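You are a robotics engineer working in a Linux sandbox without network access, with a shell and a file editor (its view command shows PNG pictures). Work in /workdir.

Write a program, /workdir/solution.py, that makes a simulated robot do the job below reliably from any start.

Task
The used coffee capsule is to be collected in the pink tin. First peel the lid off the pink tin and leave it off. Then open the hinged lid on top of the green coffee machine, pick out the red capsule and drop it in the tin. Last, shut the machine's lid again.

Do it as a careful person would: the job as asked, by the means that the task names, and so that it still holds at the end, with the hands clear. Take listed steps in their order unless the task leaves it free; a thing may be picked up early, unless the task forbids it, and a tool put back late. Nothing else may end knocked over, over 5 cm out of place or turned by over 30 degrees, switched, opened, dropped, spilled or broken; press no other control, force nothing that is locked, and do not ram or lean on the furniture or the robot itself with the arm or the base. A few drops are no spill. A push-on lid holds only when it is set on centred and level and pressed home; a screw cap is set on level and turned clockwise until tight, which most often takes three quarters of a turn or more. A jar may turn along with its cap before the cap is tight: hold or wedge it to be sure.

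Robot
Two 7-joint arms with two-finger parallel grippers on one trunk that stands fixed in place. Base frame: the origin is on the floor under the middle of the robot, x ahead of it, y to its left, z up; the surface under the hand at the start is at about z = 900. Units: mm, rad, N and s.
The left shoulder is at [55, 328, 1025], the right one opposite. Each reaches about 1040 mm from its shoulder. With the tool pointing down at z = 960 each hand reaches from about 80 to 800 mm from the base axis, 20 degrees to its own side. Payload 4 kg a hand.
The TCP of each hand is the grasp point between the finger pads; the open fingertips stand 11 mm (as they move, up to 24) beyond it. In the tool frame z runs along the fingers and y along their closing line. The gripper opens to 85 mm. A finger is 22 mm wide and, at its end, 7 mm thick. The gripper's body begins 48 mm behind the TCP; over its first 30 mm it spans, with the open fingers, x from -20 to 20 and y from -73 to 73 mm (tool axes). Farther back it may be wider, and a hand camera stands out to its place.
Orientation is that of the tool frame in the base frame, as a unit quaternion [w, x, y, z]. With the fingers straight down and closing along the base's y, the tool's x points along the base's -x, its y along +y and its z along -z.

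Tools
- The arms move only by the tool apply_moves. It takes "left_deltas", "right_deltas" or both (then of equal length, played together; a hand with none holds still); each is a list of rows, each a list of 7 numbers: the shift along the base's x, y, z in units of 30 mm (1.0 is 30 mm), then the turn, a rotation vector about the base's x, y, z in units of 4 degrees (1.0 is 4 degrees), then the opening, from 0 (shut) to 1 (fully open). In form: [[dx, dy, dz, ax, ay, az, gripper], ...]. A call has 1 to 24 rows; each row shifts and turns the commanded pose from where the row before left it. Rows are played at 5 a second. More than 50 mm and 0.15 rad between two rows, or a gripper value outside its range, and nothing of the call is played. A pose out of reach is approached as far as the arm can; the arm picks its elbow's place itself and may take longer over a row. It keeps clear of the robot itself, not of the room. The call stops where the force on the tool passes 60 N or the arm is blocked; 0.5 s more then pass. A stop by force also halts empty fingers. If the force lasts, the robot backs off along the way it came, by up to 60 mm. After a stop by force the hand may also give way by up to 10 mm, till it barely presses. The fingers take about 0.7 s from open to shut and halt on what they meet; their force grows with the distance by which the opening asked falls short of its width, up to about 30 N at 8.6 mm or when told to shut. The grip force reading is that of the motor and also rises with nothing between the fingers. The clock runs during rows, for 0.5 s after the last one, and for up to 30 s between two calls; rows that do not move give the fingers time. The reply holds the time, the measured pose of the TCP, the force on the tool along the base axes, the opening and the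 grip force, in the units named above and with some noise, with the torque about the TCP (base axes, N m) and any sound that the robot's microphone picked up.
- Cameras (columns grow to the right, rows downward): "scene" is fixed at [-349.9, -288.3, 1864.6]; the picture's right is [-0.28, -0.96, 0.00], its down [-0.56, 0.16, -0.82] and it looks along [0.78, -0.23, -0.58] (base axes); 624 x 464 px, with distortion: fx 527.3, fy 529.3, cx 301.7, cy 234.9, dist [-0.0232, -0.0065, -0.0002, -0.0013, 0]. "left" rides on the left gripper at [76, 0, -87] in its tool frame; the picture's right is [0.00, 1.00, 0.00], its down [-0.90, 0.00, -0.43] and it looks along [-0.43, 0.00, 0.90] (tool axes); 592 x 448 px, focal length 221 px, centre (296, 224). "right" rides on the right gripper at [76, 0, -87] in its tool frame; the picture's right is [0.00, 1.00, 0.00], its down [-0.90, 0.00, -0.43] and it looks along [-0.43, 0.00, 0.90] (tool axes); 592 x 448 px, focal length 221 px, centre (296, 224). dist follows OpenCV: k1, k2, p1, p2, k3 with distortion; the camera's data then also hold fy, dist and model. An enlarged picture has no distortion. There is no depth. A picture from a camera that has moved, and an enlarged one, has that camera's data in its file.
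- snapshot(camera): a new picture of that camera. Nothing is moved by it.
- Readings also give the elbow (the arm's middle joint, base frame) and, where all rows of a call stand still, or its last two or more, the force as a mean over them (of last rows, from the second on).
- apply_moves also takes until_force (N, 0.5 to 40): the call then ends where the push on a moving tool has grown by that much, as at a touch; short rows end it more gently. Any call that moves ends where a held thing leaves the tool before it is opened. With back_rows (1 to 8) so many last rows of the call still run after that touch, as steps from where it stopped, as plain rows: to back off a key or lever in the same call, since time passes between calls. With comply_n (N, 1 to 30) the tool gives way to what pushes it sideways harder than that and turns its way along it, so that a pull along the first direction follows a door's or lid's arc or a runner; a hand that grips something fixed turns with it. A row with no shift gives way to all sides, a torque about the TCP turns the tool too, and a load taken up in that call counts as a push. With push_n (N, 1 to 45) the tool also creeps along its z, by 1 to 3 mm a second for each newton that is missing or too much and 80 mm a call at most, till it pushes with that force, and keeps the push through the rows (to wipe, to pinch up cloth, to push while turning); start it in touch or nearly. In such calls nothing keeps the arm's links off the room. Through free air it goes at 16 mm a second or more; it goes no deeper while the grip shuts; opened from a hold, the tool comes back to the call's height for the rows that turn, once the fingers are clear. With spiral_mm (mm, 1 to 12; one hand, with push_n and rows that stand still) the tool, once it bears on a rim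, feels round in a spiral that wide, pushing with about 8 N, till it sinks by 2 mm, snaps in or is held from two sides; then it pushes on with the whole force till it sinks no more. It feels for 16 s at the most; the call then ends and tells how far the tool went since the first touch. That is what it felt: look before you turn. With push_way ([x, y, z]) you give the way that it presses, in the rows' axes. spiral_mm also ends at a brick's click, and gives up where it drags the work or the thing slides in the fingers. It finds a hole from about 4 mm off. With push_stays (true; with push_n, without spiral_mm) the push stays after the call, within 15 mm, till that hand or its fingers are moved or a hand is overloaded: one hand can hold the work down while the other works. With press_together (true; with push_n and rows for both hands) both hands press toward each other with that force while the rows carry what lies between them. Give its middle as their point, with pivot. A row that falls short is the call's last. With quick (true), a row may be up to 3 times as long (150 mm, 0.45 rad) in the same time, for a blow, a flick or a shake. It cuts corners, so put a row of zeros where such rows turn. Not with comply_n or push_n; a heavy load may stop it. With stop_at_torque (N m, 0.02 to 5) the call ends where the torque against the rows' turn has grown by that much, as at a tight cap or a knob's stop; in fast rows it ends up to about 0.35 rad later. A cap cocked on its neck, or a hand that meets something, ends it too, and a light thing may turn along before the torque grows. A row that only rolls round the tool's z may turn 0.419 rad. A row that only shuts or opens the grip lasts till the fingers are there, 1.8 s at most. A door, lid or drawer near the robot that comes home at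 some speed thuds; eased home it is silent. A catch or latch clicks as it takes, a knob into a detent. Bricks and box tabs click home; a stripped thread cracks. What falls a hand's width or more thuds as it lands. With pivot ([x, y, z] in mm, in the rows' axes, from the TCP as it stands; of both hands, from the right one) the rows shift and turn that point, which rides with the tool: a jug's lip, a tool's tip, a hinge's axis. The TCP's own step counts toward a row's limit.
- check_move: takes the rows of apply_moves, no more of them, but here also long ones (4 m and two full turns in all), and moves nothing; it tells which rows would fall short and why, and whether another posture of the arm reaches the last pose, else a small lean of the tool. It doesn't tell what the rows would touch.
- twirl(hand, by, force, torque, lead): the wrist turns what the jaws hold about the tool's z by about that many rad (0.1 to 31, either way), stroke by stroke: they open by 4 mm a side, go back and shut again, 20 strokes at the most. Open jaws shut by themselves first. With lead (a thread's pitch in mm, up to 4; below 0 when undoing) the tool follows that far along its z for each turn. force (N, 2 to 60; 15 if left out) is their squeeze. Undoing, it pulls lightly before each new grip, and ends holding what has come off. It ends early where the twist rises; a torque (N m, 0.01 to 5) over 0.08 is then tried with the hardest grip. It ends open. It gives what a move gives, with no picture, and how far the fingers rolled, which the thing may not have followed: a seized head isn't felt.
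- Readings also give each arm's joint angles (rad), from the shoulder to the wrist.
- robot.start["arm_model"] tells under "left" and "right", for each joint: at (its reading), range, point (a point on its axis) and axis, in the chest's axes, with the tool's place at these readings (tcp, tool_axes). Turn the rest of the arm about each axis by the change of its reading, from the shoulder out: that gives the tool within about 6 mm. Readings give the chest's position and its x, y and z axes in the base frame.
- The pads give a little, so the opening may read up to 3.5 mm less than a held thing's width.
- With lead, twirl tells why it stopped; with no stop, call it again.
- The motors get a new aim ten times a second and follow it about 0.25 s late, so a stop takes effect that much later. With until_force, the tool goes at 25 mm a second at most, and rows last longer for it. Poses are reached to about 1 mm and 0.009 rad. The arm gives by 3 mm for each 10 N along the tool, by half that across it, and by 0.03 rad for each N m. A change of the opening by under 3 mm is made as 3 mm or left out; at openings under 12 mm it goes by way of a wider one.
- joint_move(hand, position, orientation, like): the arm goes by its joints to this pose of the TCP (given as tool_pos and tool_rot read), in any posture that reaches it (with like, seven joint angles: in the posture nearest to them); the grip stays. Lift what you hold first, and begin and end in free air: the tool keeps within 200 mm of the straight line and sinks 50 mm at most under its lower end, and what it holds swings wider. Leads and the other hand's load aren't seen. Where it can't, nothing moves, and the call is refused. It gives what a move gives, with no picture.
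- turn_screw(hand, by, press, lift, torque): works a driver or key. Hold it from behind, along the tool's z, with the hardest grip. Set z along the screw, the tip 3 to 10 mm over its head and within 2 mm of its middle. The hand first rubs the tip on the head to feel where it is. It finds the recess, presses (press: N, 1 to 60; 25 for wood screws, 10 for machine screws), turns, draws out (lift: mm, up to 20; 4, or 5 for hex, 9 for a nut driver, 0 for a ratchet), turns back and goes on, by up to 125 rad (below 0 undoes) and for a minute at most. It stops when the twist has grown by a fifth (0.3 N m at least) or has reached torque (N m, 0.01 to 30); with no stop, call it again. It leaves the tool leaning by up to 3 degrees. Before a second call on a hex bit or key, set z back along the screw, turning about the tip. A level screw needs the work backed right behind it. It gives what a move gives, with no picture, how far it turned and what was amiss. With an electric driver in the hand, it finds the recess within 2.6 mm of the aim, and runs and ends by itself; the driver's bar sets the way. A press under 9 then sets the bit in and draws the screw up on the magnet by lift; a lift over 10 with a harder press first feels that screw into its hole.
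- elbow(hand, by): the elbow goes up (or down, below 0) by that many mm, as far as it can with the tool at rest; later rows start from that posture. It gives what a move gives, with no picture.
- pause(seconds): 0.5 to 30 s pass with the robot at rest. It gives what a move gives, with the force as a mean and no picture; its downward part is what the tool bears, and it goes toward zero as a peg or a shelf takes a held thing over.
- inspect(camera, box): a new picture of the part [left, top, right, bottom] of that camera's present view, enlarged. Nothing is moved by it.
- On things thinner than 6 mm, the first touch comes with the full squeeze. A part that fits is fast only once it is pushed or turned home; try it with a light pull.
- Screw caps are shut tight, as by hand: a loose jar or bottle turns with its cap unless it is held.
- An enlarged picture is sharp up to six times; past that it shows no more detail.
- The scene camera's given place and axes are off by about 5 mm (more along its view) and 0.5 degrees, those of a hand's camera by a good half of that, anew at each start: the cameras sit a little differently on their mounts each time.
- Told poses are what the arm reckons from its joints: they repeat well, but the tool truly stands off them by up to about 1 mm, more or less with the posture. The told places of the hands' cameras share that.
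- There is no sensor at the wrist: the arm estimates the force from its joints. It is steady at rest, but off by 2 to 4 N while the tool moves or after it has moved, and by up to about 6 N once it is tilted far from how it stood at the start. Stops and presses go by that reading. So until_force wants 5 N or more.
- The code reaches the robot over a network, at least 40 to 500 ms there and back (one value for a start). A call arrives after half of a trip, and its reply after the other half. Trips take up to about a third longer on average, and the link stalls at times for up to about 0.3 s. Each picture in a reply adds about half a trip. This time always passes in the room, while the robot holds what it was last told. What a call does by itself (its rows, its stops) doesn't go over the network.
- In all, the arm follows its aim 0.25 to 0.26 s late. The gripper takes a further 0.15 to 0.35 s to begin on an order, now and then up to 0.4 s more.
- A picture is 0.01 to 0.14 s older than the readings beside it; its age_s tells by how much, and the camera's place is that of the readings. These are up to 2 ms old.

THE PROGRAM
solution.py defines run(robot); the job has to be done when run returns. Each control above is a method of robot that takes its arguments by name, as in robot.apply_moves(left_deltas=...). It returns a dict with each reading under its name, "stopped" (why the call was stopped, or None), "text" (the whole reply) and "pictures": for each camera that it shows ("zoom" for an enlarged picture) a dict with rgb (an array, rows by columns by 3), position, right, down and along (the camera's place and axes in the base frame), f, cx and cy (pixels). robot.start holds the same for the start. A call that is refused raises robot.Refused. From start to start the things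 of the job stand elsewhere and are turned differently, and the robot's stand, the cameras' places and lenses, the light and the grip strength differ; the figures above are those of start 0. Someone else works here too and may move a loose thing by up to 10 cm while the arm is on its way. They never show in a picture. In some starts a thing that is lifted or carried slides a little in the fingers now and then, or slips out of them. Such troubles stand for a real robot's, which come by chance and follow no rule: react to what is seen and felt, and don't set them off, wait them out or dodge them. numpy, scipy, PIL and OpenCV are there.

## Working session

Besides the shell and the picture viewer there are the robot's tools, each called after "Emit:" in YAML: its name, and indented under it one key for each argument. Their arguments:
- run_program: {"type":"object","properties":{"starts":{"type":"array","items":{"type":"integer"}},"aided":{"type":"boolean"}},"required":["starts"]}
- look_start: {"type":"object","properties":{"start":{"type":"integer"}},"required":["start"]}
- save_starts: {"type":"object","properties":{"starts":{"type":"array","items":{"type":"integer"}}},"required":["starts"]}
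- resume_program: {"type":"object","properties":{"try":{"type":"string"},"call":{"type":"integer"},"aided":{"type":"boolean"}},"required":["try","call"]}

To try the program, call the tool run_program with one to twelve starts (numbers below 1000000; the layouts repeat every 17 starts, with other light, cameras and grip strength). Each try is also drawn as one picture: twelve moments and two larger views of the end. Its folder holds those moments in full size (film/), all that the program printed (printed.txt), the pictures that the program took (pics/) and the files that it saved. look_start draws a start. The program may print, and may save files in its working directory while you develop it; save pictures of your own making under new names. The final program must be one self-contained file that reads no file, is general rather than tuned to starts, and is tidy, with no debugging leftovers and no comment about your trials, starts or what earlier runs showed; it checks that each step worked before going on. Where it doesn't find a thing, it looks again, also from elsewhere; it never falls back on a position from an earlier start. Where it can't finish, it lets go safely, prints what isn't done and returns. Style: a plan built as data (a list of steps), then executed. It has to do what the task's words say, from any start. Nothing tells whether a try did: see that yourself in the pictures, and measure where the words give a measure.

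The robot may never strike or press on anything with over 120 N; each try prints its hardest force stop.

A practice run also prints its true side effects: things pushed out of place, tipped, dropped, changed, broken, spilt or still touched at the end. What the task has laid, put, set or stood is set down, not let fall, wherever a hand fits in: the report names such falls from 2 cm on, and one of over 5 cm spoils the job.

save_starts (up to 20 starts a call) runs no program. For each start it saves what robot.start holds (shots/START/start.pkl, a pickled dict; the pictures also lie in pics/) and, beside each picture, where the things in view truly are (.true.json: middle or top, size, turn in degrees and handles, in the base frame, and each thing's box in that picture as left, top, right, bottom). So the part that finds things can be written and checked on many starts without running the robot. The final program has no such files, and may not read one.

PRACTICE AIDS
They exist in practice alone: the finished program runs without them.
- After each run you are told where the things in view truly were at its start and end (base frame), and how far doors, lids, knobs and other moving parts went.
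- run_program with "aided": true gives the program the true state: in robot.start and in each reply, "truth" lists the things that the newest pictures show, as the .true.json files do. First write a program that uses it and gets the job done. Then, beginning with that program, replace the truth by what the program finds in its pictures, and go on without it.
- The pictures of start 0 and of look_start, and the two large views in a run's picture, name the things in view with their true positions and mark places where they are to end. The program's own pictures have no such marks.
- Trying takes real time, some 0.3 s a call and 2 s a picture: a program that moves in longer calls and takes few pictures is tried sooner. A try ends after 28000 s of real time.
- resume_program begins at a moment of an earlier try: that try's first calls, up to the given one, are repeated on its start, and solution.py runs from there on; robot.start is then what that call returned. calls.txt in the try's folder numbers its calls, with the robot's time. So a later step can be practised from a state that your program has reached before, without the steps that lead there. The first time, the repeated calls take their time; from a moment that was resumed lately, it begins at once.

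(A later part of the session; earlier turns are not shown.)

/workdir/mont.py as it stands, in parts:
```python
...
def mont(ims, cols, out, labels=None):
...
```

Emit:
run_program:
  starts: [102,103,104,105,106,107,108,109,110,111,112,113]

```text
start 102: the program ran to its end; ended at 215 s after 107 calls; force stops 0; side effects: none; picture: runs/031_start102/film.png
truly, at the start (base frame, mm): tea tin middle [313.0, -572.0, 956.0], turned -69.0 degrees; capsule lid middle [777.0, -532.0, 1113.0], turned to -0.0 degrees (shut 0.0, open 95.0); lid middle [313.0, -572.0, 1007.0], turned -69.0 degrees; waste knob middle [518.0, 229.0, 908.0], turned to -0.0 degrees (shut 0.0, open 70.0)
truly, at the end (base frame, mm): tea tin middle [323.0, -559.0, 956.0], turned -69.0 degrees; capsule lid middle [777.0, -532.0, 1113.0], turned to -0.0 degrees (shut 0.0, open 95.0); cup stand middle [739.0, -492.0, 920.0], turned -137.0 degrees; kitchen roll middle [917.0, -437.0, 1040.0], turned -90.0 degrees; waste knob middle [518.0, 229.0, 908.0], turned to -0.0 degrees (shut 0.0, open 70.0); large cup button middle [854.0, -633.0, 1130.0], slid to -0.0 (shut 0.0, open 2.0); small cup button middle [872.0, -616.0, 1130.0], slid to -0.0 (shut 0.0, open 2.0); lid middle [466.0, -469.0, 909.0], turned -69.0 degrees; coffee machine middle [835.0, -595.0, 1014.0], turned -137.0 degrees; small white pot middle [761.0, -562.0, 1445.0], turned -90.0 degrees; charger cord middle [964.0, -504.0, 1079.0]; slatted wooden block middle [953.0, -283.0, 1031.0], turned -91.0 degrees; sweetener box middle [816.0, -559.0, 1451.0], turned -165.0 degrees; honey jar middle [713.0, -615.0, 1471.0], turned -145.0 degrees; small cream jug middle [868.0, -540.0, 1455.0], turned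 -118.0 degrees; kitchen roll holder middle [917.0, -437.0, 1064.0], turned -104.0 degrees
truly, parts that move: capsule lid turns from 0 (shut) to 95 (open) degrees: -0 at the start, -0 to 94.6 on the way, -0 at the end; waste knob turns from 0 (shut) to 70 (open) degrees: -0 at the start, -0 to -0 on the way, -0 at the end; frother button slides from 0 (shut) to 2 (open) mm: -0 at the start, -0 to -0 on the way, -0 at the end; large cup button slides from 0 (shut) to 2 (open) mm: -0 at the start, -0 to -0 on the way, -0 at the end; small cup button slides from 0 (shut) to 2 (open) mm: -0 at the start, -0 to -0 on the way, -0 at the end
Could not pick the capsule: stopped in row 1 (right hand): the held thing left the tool; the commanded pose is now the measured one
Done: the capsule is in the open tin and the machine's lid is shut.

start 103: the program ran to its end; ended at 185 s after 100 calls; force stops 0; side effects: none; picture: runs/031_start103/film.png
truly, at the start (base frame, mm): tea tin middle [273.0, -632.0, 956.0], turned 92.0 degrees; capsule lid middle [727.0, -582.0, 1113.0], turned to -0.0 degrees (shut 0.0, open 95.0); lid middle [273.0, -632.0, 1007.0], turned 92.0 degrees; teacup middle [276.0, -757.0, 931.0], turned -154.0 degrees; saucer middle [129.0, -787.0, 910.0], turned -164.0 degrees; waste knob middle [468.0, 179.0, 908.0], turned to -0.0 degrees (shut 0.0, open 70.0); mild roast coffee capsule middle [159.0, -933.0, 913.0], turned -90.0 degrees; espresso cup middle [260.0, -927.0, 928.0], turned 166.0 degrees; espresso cup middle [352.0, -881.0, 928.0], turned -144.0 degrees; ramekin middle [210.0, -817.0, 1456.0], turned -165.0 degrees; dark roast coffee capsule middle [99.0, -949.0, 913.0], turned -90.0 degrees; decaf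 coffee capsule middle [39.0, -966.0, 913.0], turned -90.0 degrees; mild roast coffee capsule middle [175.0, -992.0, 913.0], turned -90.0 degrees; strawberry jam jar middle [318.0, -798.0, 1484.0], turned -165.0 degrees; dark roast coffee capsule middle [115.0, -1009.0, 913.0], turned -90.0 degrees; decaf coffee capsule middle [56.0, -1026.0, 913.0], turned -90.0 degrees
truly, at the end (base frame, mm): tea tin middle [273.0, -634.0, 956.0], turned 93.0 degrees; capsule lid middle [727.0, -582.0, 1113.0], turned to -0.0 degrees (shut 0.0, open 95.0);  coffee capsule middle [266.0, -642.0, 917.0], turned 175.0 degrees; cup stand middle [689.0, -542.0, 920.0], turned -137.0 degrees; kitchen roll middle [867.0, -487.0, 1040.0], turned -90.0 degrees; waste knob middle [468.0, 179.0, 908.0], turned to -0.0 degrees (shut 0.0, open 70.0); large cup button middle [804.0, -683.0, 1130.0], slid to -0.0 (shut 0.0, open 2.0); small cup button middle [822.0, -666.0, 1130.0], slid to -0.0 (shut 0.0, open 2.0); coffee machine middle [785.0, -645.0, 1014.0], turned -137.0 degrees; small white pot middle [711.0, -612.0, 1445.0], turned -90.0 degrees; charger cord middle [914.0, -554.0, 1079.0]; slatted wooden block middle [903.0, -333.0, 1031.0], turned -91.0 degrees; sweetener box middle [766.0, -609.0, 1451.0], turned -165.0 degrees; honey jar middle [663.0, -665.0, 1471.0], turned -145.0 degrees; kitchen roll holder middle [867.0, -487.0, 1064.0], turned -104.0 degrees; small cream jug middle [818.0, -590.0, 1455.0], turned -118.0 degrees
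truly, parts that move: capsule lid turns from 0 (shut) to 95 (open) degrees: -0 at the start, -0 to 95 on the way, -0 at the end; waste knob turns from 0 (shut) to 70 (open) degrees: -0 at the start, -0 to -0 on the way, -0 at the end; frother button slides from 0 (shut) to 2 (open) mm: -0 at the start, -0 to -0 on the way, -0 at the end; small cup button slides from 0 (shut) to 2 (open) mm: -0 at the start, -0 to -0 on the way, -0 at the end; large cup button slides from 0 (shut) to 2 (open) mm: -0 at the start, -0 to -0 on the way, -0 at the end
Done: the capsule is in the open tin and the machine's lid is shut.

start 104: the program ran to its end; ended at 185 s after 85 calls; force stops 0; side effects: none; picture: runs/031_start104/film.png
truly, at the start (base frame, mm): tea tin middle [254.0, -440.0, 956.0], turned -97.0 degrees; capsule lid middle [777.0, -532.0, 1113.0], turned to -0.0 degrees (shut 0.0, open 95.0); lid middle [254.0, -440.0, 1007.0], turned -97.0 degrees; waste knob middle [518.0, 229.0, 908.0], turned to -0.0 degrees (shut 0.0, open 70.0); teacup middle [253.0, -566.0, 931.0], turned -154.0 degrees; espresso cup middle [329.0, -690.0, 928.0], turned -144.0 degrees; saucer middle [106.0, -597.0, 910.0], turned -164.0 degrees
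truly, at the end (base frame, mm): tea tin middle [254.0, -440.0, 956.0], turned -97.0 degrees; capsule lid middle [777.0, -532.0, 1113.0], turned to -0.0 degrees (shut 0.0, open 95.0);  coffee capsule middle [269.0, -430.0, 917.0], turned -43.0 degrees; cup stand middle [739.0, -492.0, 920.0], turned -137.0 degrees; kitchen roll middle [917.0, -437.0, 1040.0], turned -90.0 degrees; waste knob middle [518.0, 229.0, 908.0], turned to -0.0 degrees (shut 0.0, open 70.0); large cup button middle [854.0, -633.0, 1130.0], slid to -0.0 (shut 0.0, open 2.0); small cup button middle [872.0, -616.0, 1130.0], slid to -0.0 (shut 0.0, open 2.0); coffee machine middle [835.0, -595.0, 1014.0], turned -137.0 degrees; small white pot middle [761.0, -562.0, 1445.0], turned -90.0 degrees; lid middle [420.0, -446.0, 909.0], turned -97.0 degrees; charger cord middle [964.0, -504.0, 1079.0]; slatted wooden block middle [953.0, -283.0, 1031.0], turned -91.0 degrees; sweetener box middle [816.0, -559.0, 1451.0], turned -165.0 degrees; honey jar middle [713.0, -615.0, 1471.0], turned -145.0 degrees; kitchen roll holder middle [917.0, -437.0, 1064.0], turned -104.0 degrees
truly, parts that move: capsule lid turns from 0 (shut) to 95 (open) degrees: -0 at the start, -0 to 94.9 on the way, -0 at the end; waste knob turns from 0 (shut) to 70 (open) degrees: -0 at the start, -0 to -0 on the way, -0 at the end; frother button slides from 0 (shut) to 2 (open) mm: -0 at the start, -0 to -0 on the way, -0 at the end; large cup button slides from 0 (shut) to 2 (open) mm: -0 at the start, -0 to -0 on the way, -0 at the end; small cup button slides from 0 (shut) to 2 (open) mm: -0 at the start, -0 to -0 on the way, -0 at the end
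Done: the capsule is in the open tin and the machine's lid is shut.

start 105: the program ran to its end; ended at 187 s after 98 calls; force stops 0; side effects: none; picture: runs/031_start105/film.png
truly, at the start (base frame, mm): tea tin middle [184.0, -525.0, 956.0], turned 121.0 degrees; capsule lid middle [777.0, -532.0, 1113.0], turned to -0.0 degrees (shut 0.0, open 95.0); lid middle [184.0, -525.0, 1007.0], turned 121.0 degrees; teacup middle [120.0, -707.0, 931.0], turned -154.0 degrees; espresso cup middle [196.0, -831.0, 928.0], turned -144.0 degrees; waste knob middle [518.0, 229.0, 908.0], turned to -0.0 degrees (shut 0.0, open 70.0); saucer middle [-27.0, -737.0, 910.0], turned -164.0 degrees; espresso cup middle [105.0, -877.0, 928.0], turned 166.0 degrees; ramekin middle [260.0, -767.0, 1456.0], turned -165.0 degrees; mild roast coffee capsule middle [3.0, -883.0, 913.0], turned -90.0 degrees; mild roast coffee capsule middle [20.0, -942.0, 913.0], turned -90.0 degrees; strawberry jam jar middle [368.0, -748.0, 1484.0], turned -165.0 degrees; dark roast coffee capsule middle [-40.0, -959.0, 913.0], turned -90.0 degrees; decaf coffee capsule middle [-116.0, -916.0, 913.0], turned -90.0 degrees
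truly, at the end (base frame, mm): tea tin middle [182.0, -525.0, 956.0], turned 121.0 degrees; capsule lid middle [777.0, -532.0, 1113.0], turned to -0.0 degrees (shut 0.0, open 95.0);  coffee capsule middle [185.0, -542.0, 917.0], turned 148.0 degrees; cup stand middle [739.0, -492.0, 920.0], turned -137.0 degrees; kitchen roll middle [917.0, -437.0, 1040.0], turned -90.0 degrees; waste knob middle [518.0, 229.0, 908.0], turned to -0.0 degrees (shut 0.0, open 70.0); large cup button middle [854.0, -633.0, 1130.0], slid to -0.0 (shut 0.0, open 2.0); small cup button middle [872.0, -616.0, 1130.0], slid to -0.0 (shut 0.0, open 2.0); coffee machine middle [835.0, -595.0, 1014.0], turned -137.0 degrees; small white pot middle [761.0, -562.0, 1445.0], turned -90.0 degrees; charger cord middle [964.0, -504.0, 1079.0]; slatted wooden block middle [953.0, -283.0, 1031.0], turned -91.0 degrees; sweetener box middle [816.0, -559.0, 1451.0], turned -165.0 degrees; honey jar middle [713.0, -615.0, 1471.0], turned -145.0 degrees; kitchen roll holder middle [917.0, -437.0, 1064.0], turned -104.0 degrees; small cream jug middle [868.0, -540.0, 1455.0], turned -118.0 degrees
truly, parts that move: capsule lid turns from 0 (shut) to 95 (open) degrees: -0 at the start, -0 to 95 on the way, -0 at the end; waste knob turns from 0 (shut) to 70 (open) degrees: -0 at the start, -0 to -0 on the way, -0 at the end; frother button slides from 0 (shut) to 2 (open) mm: -0 at the start, -0 to -0 on the way, -0 at the end; large cup button slides from 0 (shut) to 2 (open) mm: -0 at the start, -0 to -0 on the way, -0 at the end; small cup button slides from 0 (shut) to 2 (open) mm: -0 at the start, -0 to -0 on the way, -0 at the end
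Done: the capsule is in the open tin and the machine's lid is shut.

start 106: the program ran to its end; ended at 190 s after 99 calls; force stops 0; side effects: none; picture: runs/031_start106/film.png
truly, at the start (base frame, mm): tea tin middle [-11.0, -721.0, 956.0], turned 9.0 degrees; capsule lid middle [208.0, -961.0, 1113.0], turned to -0.0 degrees (shut 0.0, open 95.0); waste knob middle [564.0, -240.0, 908.0], turned to -0.0 degrees (shut 0.0, open 70.0); tap spout middle [739.0, -480.0, 1148.0], turned to 0.0 degrees (shut -15.0, open 95.0); sink plug middle [527.0, -366.0, 752.0], turned -135.0 degrees; tap lever middle [726.0, -524.0, 1012.0], turned to 0.0 degrees (shut 0.0, open 30.0); tap temperature collar middle [738.0, -512.0, 963.0], turned to -0.0 degrees (shut -30.0, open 45.0)
truly, at the end (base frame, mm): tea tin middle [-11.0, -720.0, 956.0], turned 7.0 degrees; capsule lid middle [208.0, -961.0, 1113.0], turned to -0.0 degrees (shut 0.0, open 95.0); lid middle [250.0, -700.0, 909.0], turned -22.0 degrees; cup stand middle [210.0, -906.0, 920.0], turned 178.0 degrees; kitchen roll middle [375.0, -993.0, 1040.0], turned -135.0 degrees; large cup button middle [192.0, -1087.0, 1130.0], slid to -0.0 (shut 0.0, open 2.0); small cup button middle [216.0, -1088.0, 1130.0], slid to -0.0 (shut 0.0, open 2.0); coffee machine middle [205.0, -1046.0, 1014.0], turned 178.0 degrees; small white pot middle [176.0, -971.0, 1445.0], turned -135.0 degrees; charger cord middle [360.0, -1073.0, 1079.0]; slatted wooden block middle [509.0, -909.0, 1031.0], turned -136.0 degrees; sweetener box middle [217.0, -1008.0, 1451.0], turned 150.0 degrees; honey jar middle [105.0, -974.0, 1471.0], turned 170.0 degrees; kitchen roll holder middle [375.0, -993.0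, 1064.0], turned -149.0 degrees; small cream jug middle [267.0, -1031.0, 1455.0], turned -163.0 degrees; ristretto coffee capsule middle [217.0, -1008.0, 1482.0], turned -135.0 degrees
truly, parts that move: capsule lid turns from 0 (shut) to 95 (open) degrees: -0 at the start, -0 to 95 on the way, -0 at the end; waste knob turns from 0 (shut) to 70 (open) degrees: -0 at the start, -0 to -0 on the way, -0 at the end; tap spout turns from -15 (shut) to 95 (open) degrees: 0 at the start, 0 to 0 on the way, 0 at the end; tap lever turns from 0 (shut) to 30 (open) degrees: 0 at the start, 0 to 0 on the way, 0 at the end; tap temperature collar turns from -30 (shut) to 45 (open) degrees: -0 at the start, -0 to -0 on the way, -0 at the end; frother button slides from 0 (shut) to 2 (open) mm: -0 at the start, -0 to -0 on the way, -0 at the end; small cup button slides from 0 (shut) to 2 (open) mm: -0 at the start, -0 to -0 on the way, -0 at the end; large cup button slides from 0 (shut) to 2 (open) mm: -0 at the start, -0 to -0 on the way, -0 at the end
Done: the capsule is in the open tin and the machine's lid is shut.

start 107: the program ran to its end; ended at 171 s after 90 calls; force stops 0; side effects: none; picture: runs/031_start107/film.png
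truly, at the start (base frame, mm): tea tin middle [438.0, -554.0, 956.0], turned 44.0 degrees; capsule lid middle [777.0, -532.0, 1113.0], turned to -0.0 degrees (shut 0.0, open 95.0); lid middle [438.0, -554.0, 1007.0], turned 44.0 degrees; waste knob middle [518.0, 229.0, 908.0], turned to -0.0 degrees (shut 0.0, open 70.0); teacup middle [362.0, -707.0, 931.0], turned -154.0 degrees
truly, at the end (base frame, mm): tea tin middle [440.0, -554.0, 956.0], turned 29.0 degrees; capsule lid middle [777.0, -532.0, 1113.0], turned to -0.0 degrees (shut 0.0, open 95.0);  coffee capsule middle [444.0, -535.0, 917.0], turned -147.0 degrees; cup stand middle [739.0, -492.0, 920.0], turned -137.0 degrees; kitchen roll middle [917.0, -437.0, 1040.0], turned -90.0 degrees; waste knob middle [518.0, 229.0, 908.0], turned to -0.0 degrees (shut 0.0, open 70.0); large cup button middle [854.0, -633.0, 1130.0], slid to -0.0 (shut 0.0, open 2.0); small cup button middle [872.0, -616.0, 1130.0], slid to -0.0 (shut 0.0, open 2.0); coffee machine middle [835.0, -595.0, 1014.0], turned -137.0 degrees; small white pot middle [761.0, -562.0, 1445.0], turned -90.0 degrees; charger cord middle [964.0, -504.0, 1079.0]; slatted wooden block middle [953.0, -283.0, 1031.0], turned -91.0 degrees; sweetener box middle [816.0, -559.0, 1451.0], turned -165.0 degrees; honey jar middle [713.0, -615.0, 1471.0], turned -145.0 degrees; kitchen roll holder middle [917.0, -437.0, 1064.0], turned -104.0 degrees; small cream jug middle [868.0, -540.0, 1455.0], turned -118.0 degrees
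truly, parts that move: capsule lid turns from 0 (shut) to 95 (open) degrees: -0 at the start, -0 to 94.9 on the way, -0 at the end; waste knob turns from 0 (shut) to 70 (open) degrees: -0 at the start, -0 to -0 on the way, -0 at the end; small cup button slides from 0 (shut) to 2 (open) mm: -0 at the start, -0 to -0 on the way, -0 at the end; large cup button slides from 0 (shut) to 2 (open) mm: -0 at the start, -0 to -0 on the way, -0 at the end; frother button slides from 0 (shut) to 2 (open) mm: -0 at the start, -0 to -0 on the way, -0 at the end
Done: the capsule is in the open tin and the machine's lid is shut.

start 108: the program ran to its end; ended at 201 s after 99 calls; force stops 0; side effects: none; picture: runs/031_start108/film.png
truly, at the start (base frame, mm): tea tin middle [406.0, -542.0, 956.0], turned -124.0 degrees; capsule lid middle [777.0, -532.0, 1113.0], turned to -0.0 degrees (shut 0.0, open 95.0); lid middle [406.0, -542.0, 1007.0], turned -124.0 degrees; waste knob middle [518.0, 229.0, 908.0], turned to -0.0 degrees (shut 0.0, open 70.0); teacup middle [253.0, -624.0, 931.0], turned -154.0 degrees
truly, at the end (base frame, mm): tea tin middle [406.0, -543.0, 956.0], turned -125.0 degrees; capsule lid middle [777.0, -532.0, 1113.0], turned to -0.0 degrees (shut 0.0, open 95.0); cup stand middle [739.0, -492.0, 920.0], turned -137.0 degrees; lid middle [511.0, -376.0, 909.0], turned -154.0 degrees; kitchen roll middle [917.0, -437.0, 1040.0], turned -90.0 degrees; large cup button middle [854.0, -633.0, 1130.0], slid to -0.0 (shut 0.0, open 2.0); small cup button middle [872.0, -616.0, 1130.0], slid to -0.0 (shut 0.0, open 2.0); waste knob middle [518.0, 229.0, 908.0], turned to -0.0 degrees (shut 0.0, open 70.0); coffee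 machine middle [835.0, -595.0, 1014.0], turned -137.0 degrees; small white pot middle [761.0, -562.0, 1445.0], turned -90.0 degrees; charger cord middle [964.0, -504.0, 1079.0]; slatted wooden block middle [953.0, -283.0, 1031.0], turned -91.0 degrees; sweetener box middle [816.0, -559.0, 1451.0], turned -165.0 degrees; honey jar middle [713.0, -615.0, 1471.0], turned -145.0 degrees; kitchen roll holder middle [917.0, -437.0, 1064.0], turned -104.0 degrees; small cream jug middle [868.0, -540.0, 1455.0], turned -118.0 degrees
truly, parts that move: capsule lid turns from 0 (shut) to 95 (open) degrees: -0 at the start, -0 to 95 on the way, -0 at the end; waste knob turns from 0 (shut) to 70 (open) degrees: -0 at the start, -0 to -0 on the way, -0 at the end; frother button slides from 0 (shut) to 2 (open) mm: -0 at the start, -0 to -0 on the way, -0 at the end; small cup button slides from 0 (shut) to 2 (open) mm: -0 at the start, -0 to -0 on the way, -0 at the end; large cup button slides from 0 (shut) to 2 (open) mm: -0 at the start, -0 to -0 on the way, -0 at the end
Done: the capsule is in the open tin and the machine's lid is shut.

start 109: the program ran to its end; ended at 210 s after 88 calls; force stops 0; side effects: none; picture: runs/031_start109/film.png
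truly, at the start (base frame, mm): tea tin middle [409.0, -442.0, 956.0], turned 179.0 degrees; capsule lid middle [777.0, -532.0, 1113.0], turned to -0.0 degrees (shut 0.0, open 95.0); teacup middle [253.0, -650.0, 931.0], turned -154.0 degrees; saucer middle [106.0, -680.0, 910.0], turned -164.0 degrees; espresso cup middle [238.0, -820.0, 928.0], turned 166.0 degrees; mild roast coffee capsule middle [136.0, -825.0, 913.0], turned -90.0 degrees; waste knob middle [518.0, 229.0, 908.0], turned to -0.0 degrees (shut 0.0, open 70.0); espresso cup middle [329.0, -774.0, 928.0], turned -144.0 degrees; dark roast coffee capsule middle [76.0, -842.0, 913.0], turned -90.0 degrees; mild roast coffee capsule middle [153.0, -885.0, 913.0], turned -90.0 degrees; decaf coffee capsule middle [17.0, -859.0, 913.0], turned -90.0 degrees; dark roast coffee capsule middle [93.0, -902.0, 913.0], turned -90.0 degrees; lid middle [409.0, -442.0, 1007.0], turned 179.0 degrees; ramekin middle [260.0, -767.0, 1456.0], turned -165.0 degrees; decaf coffee capsule middle [33.0, -918.0, 913.0], turned -90.0 degrees; strawberry jam jar middle [368.0, -748.0, 1484.0], turned -165.0 degrees
truly, at the end (base frame, mm): tea tin middle [409.0, -442.0, 956.0], turned 179.0 degrees; capsule lid middle [777.0, -532.0, 1113.0], turned to -0.0 degrees (shut 0.0, open 95.0); cup stand middle [739.0, -492.0, 920.0], turned -137.0 degrees; kitchen roll middle [917.0, -437.0, 1040.0], turned -90.0 degrees; large cup button middle [854.0, -633.0, 1130.0], slid to -0.0 (shut 0.0, open 2.0); small cup button middle [872.0, -616.0, 1130.0], slid to -0.0 (shut 0.0, open 2.0); waste knob middle [518.0, 229.0, 908.0], turned to -0.0 degrees (shut 0.0, open 70.0); coffee machine middle [835.0, -595.0, 1014.0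], turned -137.0 degrees; small white pot middle [761.0, -562.0, 1445.0], turned -90.0 degrees; charger cord middle [964.0, -504.0, 1079.0]; slatted wooden block middle [953.0, -283.0, 1031.0], turned -91.0 degrees; sweetener box middle [816.0, -559.0, 1451.0], turned -165.0 degrees; honey jar middle [713.0, -615.0, 1471.0], turned -145.0 degrees; kitchen roll holder middle [917.0, -437.0, 1064.0], turned -104.0 degrees; small cream jug middle [868.0, -540.0, 1455.0], turned -118.0 degrees; ristretto coffee capsule middle [816.0, -559.0, 1482.0], turned -90.0 degrees
truly, parts that move: capsule lid turns from 0 (shut) to 95 (open) degrees: -0 at the start, -0 to 95 on the way, -0 at the end; waste knob turns from 0 (shut) to 70 (open) degrees: -0 at the start, -0 to -0 on the way, -0 at the end; large cup button slides from 0 (shut) to 2 (open) mm: -0 at the start, -0 to -0 on the way, -0 at the end; small cup button slides from 0 (shut) to 2 (open) mm: -0 at the start, -0 to -0 on the way, -0 at the end; frother button slides from 0 (shut) to 2 (open) mm: -0 at the start, -0 to -0 on the way, -0 at the end
Done: the capsule is in the open tin and the machine's lid is shut.

start 110: the program ran to its end; ended at 192 s after 87 calls; force stops 0; side effects: none; picture: runs/031_start110/film.png
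truly, at the start (base frame, mm): tea tin middle [451.0, -428.0, 956.0], turned 168.0 degrees; capsule lid middle [777.0, -532.0, 1113.0], turned to -0.0 degrees (shut 0.0, open 95.0); lid middle [451.0, -428.0, 1007.0], turned 168.0 degrees; waste knob middle [518.0, 229.0, 908.0], turned to -0.0 degrees (shut 0.0, open 70.0); teacup middle [253.0, -606.0, 931.0], turned -154.0 degrees; espresso cup middle [329.0, -730.0, 928.0], turned -144.0 degrees
truly, at the end (base frame, mm): tea tin middle [451.0, -428.0, 956.0], turned 168.0 degrees; capsule lid middle [777.0, -532.0, 1113.0], turned to -0.0 degrees (shut 0.0, open 95.0); cup stand middle [739.0, -492.0, 920.0], turned -137.0 degrees; kitchen roll middle [917.0, -437.0, 1040.0], turned -90.0 degrees; small cup button middle [872.0, -616.0, 1130.0], slid to -0.0 (shut 0.0, open 2.0); large cup button middle [854.0, -633.0, 1130.0], slid to -0.0 (shut 0.0, open 2.0); waste knob middle [518.0, 229.0, 908.0], turned to -0.0 degrees (shut 0.0, open 70.0); coffee machine middle [835.0, -595.0, 1014.0], turned -137.0 degrees; small white pot middle [761.0, -562.0, 1445.0], turned -90.0 degrees; charger cord middle [964.0, -504.0, 1079.0]; slatted wooden block middle [953.0, -283.0, 1031.0], turned -91.0 degrees; sweetener box middle [816.0, -559.0, 1451.0], turned -165.0 degrees; honey jar middle [713.0, -615.0, 1471.0], turned -145.0 degrees; small cream jug middle [868.0, -540.0, 1455.0], turned -118.0 degrees; kitchen roll holder middle [917.0, -437.0, 1064.0], turned -104.0 degrees; ristretto coffee capsule middle [816.0, -559.0, 1482.0], turned -90.0 degrees
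truly, parts that move: capsule lid turns from 0 (shut) to 95 (open) degrees: -0 at the start, -0 to 95 on the way, -0 at the end; waste knob turns from 0 (shut) to 70 (open) degrees: -0 at the start, -0 to -0 on the way, -0 at the end; frother button slides from 0 (shut) to 2 (open) mm: -0 at the start, -0 to -0 on the way, -0 at the end; small cup button slides from 0 (shut) to 2 (open) mm: -0 at the start, -0 to -0 on the way, -0 at the end; large cup button slides from 0 (shut) to 2 (open) mm: -0 at the start, -0 to -0 on the way, -0 at the end
Done: the capsule is in the open tin and the machine's lid is shut.

start 111: the program ran to its end; ended at 181 s after 86 calls; force stops 0; side effects: none; picture: runs/031_start111/film.png
truly, at the start (base frame, mm): tea tin middle [356.0, -520.0, 956.0], turned -159.0 degrees; capsule lid middle [777.0, -532.0, 1113.0], turned to -0.0 degrees (shut 0.0, open 95.0); teacup middle [253.0, -663.0, 931.0], turned -154.0 degrees; saucer middle [106.0, -694.0, 910.0], turned -164.0 degrees; lid middle [356.0, -520.0, 1007.0], turned -159.0 degrees; espresso cup middle [238.0, -833.0, 928.0], turned 166.0 degrees; waste knob middle [518.0, 229.0, 908.0], turned to -0.0 degrees (shut 0.0, open 70.0); mild roast coffee capsule middle [136.0, -839.0, 913.0], turned -90.0 degrees; espresso cup middle [329.0, -787.0, 928.0], turned -144.0 degrees; dark roast coffee capsule middle [76.0, -856.0, 913.0], turned -90.0 degrees; mild roast coffee capsule middle [153.0, -899.0, 913.0], turned -90.0 degrees; decaf coffee capsule middle [17.0, -872.0, 913.0], turned -90.0 degrees; dark roast coffee capsule middle [93.0, -915.0, 913.0], turned -90.0 degrees; ramekin middle [260.0, -767.0, 1456.0], turned -165.0 degrees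; decaf coffee capsule middle [33.0, -932.0, 913.0], turned -90.0 degrees; strawberry jam jar middle [368.0, -748.0, 1484.0], turned -165.0 degrees
truly, at the end (base frame, mm): tea tin middle [356.0, -520.0, 956.0], turned -159.0 degrees; capsule lid middle [777.0, -532.0, 1113.0], turned to -0.0 degrees (shut 0.0, open 95.0); cup stand middle [739.0, -492.0, 920.0], turned -137.0 degrees; lid middle [493.0, -413.0, 909.0], turned -159.0 degrees; kitchen roll middle [917.0, -437.0, 1040.0], turned -90.0 degrees; waste knob middle [518.0, 229.0, 908.0], turned to -0.0 degrees (shut 0.0, open 70.0); large cup button middle [854.0, -633.0, 1130.0], slid to -0.0 (shut 0.0, open 2.0); small cup button middle [872.0, -616.0, 1130.0], slid to -0.0 (shut 0.0, open 2.0); coffee machine middle [835.0, -595.0, 1014.0], turned -137.0 degrees; small white pot middle [761.0, -562.0, 1445.0], turned -90.0 degrees; charger cord middle [964.0, -504.0, 1079.0]; slatted wooden block middle [953.0, -283.0, 1031.0], turned -91.0 degrees; sweetener box middle [816.0, -559.0, 1451.0], turned -165.0 degrees; honey jar middle [713.0, -615.0, 1471.0], turned -145.0 degrees; kitchen roll holder middle [917.0, -437.0, 1064.0], turned -104.0 degrees; small cream jug middle [868.0, -540.0, 1455.0], turned -118.0 degrees
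truly, parts that move: capsule lid turns from 0 (shut) to 95 (open) degrees: -0 at the start, -0 to 95 on the way, -0 at the end; waste knob turns from 0 (shut) to 70 (open) degrees: -0 at the start, -0 to -0 on the way, -0 at the end; frother button slides from 0 (shut) to 2 (open) mm: -0 at the start, -0 to -0 on the way, -0 at the end; large cup button slides from 0 (shut) to 2 (open) mm: -0 at the start, -0 to -0 on the way, -0 at the end; small cup button slides from 0 (shut) to 2 (open) mm: -0 at the start, -0 to -0 on the way, -0 at the end
Done: the capsule is in the open tin and the machine's lid is shut.

start 112: the program ran to its end; ended at 220 s after 88 calls; force stops 0; side effects: none; picture: runs/031_start112/film.png
truly, at the start (base frame, mm): tea tin middle [396.0, -420.0, 956.0], turned 54.0 degrees; capsule lid middle [777.0, -532.0, 1113.0], turned to -0.0 degrees (shut 0.0, open 95.0); lid middle [396.0, -420.0, 1007.0], turned 54.0 degrees; waste knob middle [518.0, 229.0, 908.0], turned to -0.0 degrees (shut 0.0, open 70.0); teacup middle [253.0, -677.0, 931.0], turned -154.0 degrees
truly, at the end (base frame, mm): tea tin middle [398.0, -420.0, 956.0], turned 70.0 degrees; capsule lid middle [777.0, -532.0, 1113.0], turned to -0.0 degrees (shut 0.0, open 95.0);  coffee capsule middle [398.0, -435.0, 917.0], turned -158.0 degrees; cup stand middle [739.0, -492.0, 920.0], turned -137.0 degrees; kitchen roll middle [917.0, -437.0, 1040.0], turned -90.0 degrees; waste knob middle [518.0, 229.0, 908.0], turned to -0.0 degrees (shut 0.0, open 70.0); large cup button middle [854.0, -633.0, 1130.0], slid to -0.0 (shut 0.0, open 2.0); small cup button middle [872.0, -616.0, 1130.0], slid to -0.0 (shut 0.0, open 2.0); coffee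 machine middle [835.0, -595.0, 1014.0], turned -137.0 degrees; small white pot middle [761.0, -562.0, 1445.0], turned -90.0 degrees; charger cord middle [964.0, -504.0, 1079.0]; slatted wooden block middle [953.0, -283.0, 1031.0], turned -91.0 degrees; sweetener box middle [816.0, -559.0, 1451.0], turned -165.0 degrees; honey jar middle [713.0, -615.0, 1471.0], turned -145.0 degrees; kitchen roll holder middle [917.0, -437.0, 1064.0], turned -104.0 degrees; small cream jug middle [868.0, -540.0, 1455.0], turned -118.0 degrees
truly, parts that move: capsule lid turns from 0 (shut) to 95 (open) degrees: -0 at the start, -0 to 95 on the way, -0 at the end; waste knob turns from 0 (shut) to 70 (open) degrees: -0 at the start, -0 to -0 on the way, -0 at the end; large cup button slides from 0 (shut) to 2 (open) mm: -0 at the start, -0 to -0 on the way, -0 at the end; small cup button slides from 0 (shut) to 2 (open) mm: -0 at the start, -0 to -0 on the way, -0 at the end; frother button slides from 0 (shut) to 2 (open) mm: -0 at the start, -0 to -0 on the way, -0 at the end
Done: the capsule is in the open tin and the machine's lid is shut.

start 113: the program ran to its end; ended at 171 s after 85 calls; force stops 0; side effects: none; picture: runs/031_start113/film.png
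truly, at the start (base frame, mm): tea tin middle [388.0, -465.0, 956.0], turned -173.0 degrees; capsule lid middle [777.0, -532.0, 1113.0], turned to -0.0 degrees (shut 0.0, open 95.0); lid middle [388.0, -465.0, 1007.0], turned -173.0 degrees; waste knob middle [518.0, 229.0, 908.0], turned to -0.0 degrees (shut 0.0, open 70.0); teacup middle [370.0, -707.0, 931.0], turned -154.0 degrees
truly, at the end (base frame, mm): tea tin middle [389.0, -465.0, 956.0], turned -173.0 degrees; capsule lid middle [777.0, -532.0, 1113.0], turned to -0.0 degrees (shut 0.0, open 95.0); cup stand middle [739.0, -492.0, 920.0], turned -137.0 degrees; kitchen roll middle [917.0, -437.0, 1040.0], turned -90.0 degrees; large cup button middle [854.0, -633.0, 1130.0], slid to -0.0 (shut 0.0, open 2.0); small cup button middle [872.0, -616.0, 1130.0], slid to -0.0 (shut 0.0, open 2.0); waste knob middle [518.0, 229.0, 908.0], turned to -0.0 degrees (shut 0.0, open 70.0); coffee machine middle [835.0, -595.0, 1014.0], turned -137.0 degrees; small white pot middle [761.0, -562.0, 1445.0], turned -90.0 degrees; charger cord middle [964.0, -504.0, 1079.0]; slatted wooden block middle [953.0, -283.0, 1031.0], turned -91.0 degrees; sweetener box middle [816.0, -559.0, 1451.0], turned -165.0 degrees; honey jar middle [713.0, -615.0, 1471.0], turned -145.0 degrees; kitchen roll holder middle [917.0, -437.0, 1064.0], turned -104.0 degrees; small cream jug middle [868.0, -540.0, 1455.0], turned -118.0 degrees; ristretto coffee capsule middle [816.0, -559.0, 1482.0], turned -90.0 degrees
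truly, parts that move: capsule lid turns from 0 (shut) to 95 (open) degrees: -0 at the start, -0 to 94.9 on the way, -0 at the end; waste knob turns from 0 (shut) to 70 (open) degrees: -0 at the start, -0 to -0 on the way, -0 at the end; large cup button slides from 0 (shut) to 2 (open) mm: -0 at the start, -0 to -0 on the way, -0 at the end; small cup button slides from 0 (shut) to 2 (open) mm: -0 at the start, -0 to -0 on the way, -0 at the end; frother button slides from 0 (shut) to 2 (open) mm: -0 at the start, -0 to -0 on the way, -0 at the end
Done: the capsule is in the open tin and the machine's lid is shut.
```

```bash
cd /workdir && ls runs/031_start102 runs/031_start102/pics | head -70; tail -22 runs/031_start102/calls.txt | cut -c1-150; cat mont.py
```

```text
runs/031_start102:
calls.txt
film
film.png
pics
printed.txt
solution.py

runs/031_start102/pics:
000_left.json
000_left.png
000_right.json
000_right.png
000_scene.json
000_scene.png
003_right.json
003_right.png
005_right.json
005_right.png
008_right.json
008_right.png
010_right.json
010_right.png
012_right.json
012_right.png
015_right.json
015_right.png
017_right.json
017_right.png
020_right.json
020_right.png
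022_right.json
022_right.png
025_right.json
025_right.png
052_right.json
052_right.png
059_right.json
059_right.png
064_right.json
064_right.png
066_right.json
066_right.png
079_right.json
079_right.png
099_right.json
099_right.png
102_right.json
102_right.png
114_right.json
114_right.png
119_right.json
119_right.png
122_right.json
122_right.png
133_right.json
133_right.png
86 172.1 s apply_moves
87 174.2 s apply_moves
88 175.2 s apply_moves
89 179.4 s apply_moves
90 179.6 s snapshot
91 181.9 s apply_moves
92 183.4 s apply_moves
93 184.7 s apply_moves
94 184.9 s snapshot
95 188.0 s apply_moves
96 194.0 s joint_move
97 194.2 s snapshot
98 197.0 s apply_moves
99 198.2 s apply_moves
100 199.9 s apply_moves
101 201.9 s apply_moves
102 207.0 s apply_moves
103 210.2 s apply_moves
104 211.7 s apply_moves
105 213.4 s apply_moves
106 213.6 s snapshot
107 215.2 s apply_moves
import cv2, numpy as np, sys
def mont(ims, cols, out, labels=None):
    h=max(i.shape[0] for i in ims); w=max(i.shape[1] for i in ims)
    rows=(len(ims)+cols-1)//cols
    M=np.zeros((rows*h,cols*w,3),np.uint8)
    for k,i in enumerate(ims):
        i=i.copy()
        if labels: cv2.putText(i,str(labels[k]),(5,18),0,0.6,(0,255,255),2)
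        M[k//cols*h:k//cols*h+i.shape[0],k%cols*w:k%cols*w+i.shape[1]]=i
    cv2.imwrite(out,M)
if __name__=='__main__':
    out=sys.argv[1]; cols=int(sys.argv[2]); fs=sys.argv[3:]
    mont([cv2.imread(f) for f in fs],cols,out,[f[-28:] for f in fs])
```

```bash
cd /workdir && cat > ver.py <<'E'
import glob,sys,cv2
from mont import mont
ims=[];lb=[]
for r in sorted(glob.glob(f'/workdir/runs/{sys.argv[1]}_start*')):
    p=sorted(glob.glob(r+'/pics/*_right.png'))
    im=cv2.imread(p[-3])[90:360,150:450]
    ims.append(((im/255.)**.7*255).astype('uint8')); lb.append(r.split('/')[-1])
mont(ims,4,'m.png',lb)
E
python ver.py 031
```

```text
(no output)
```

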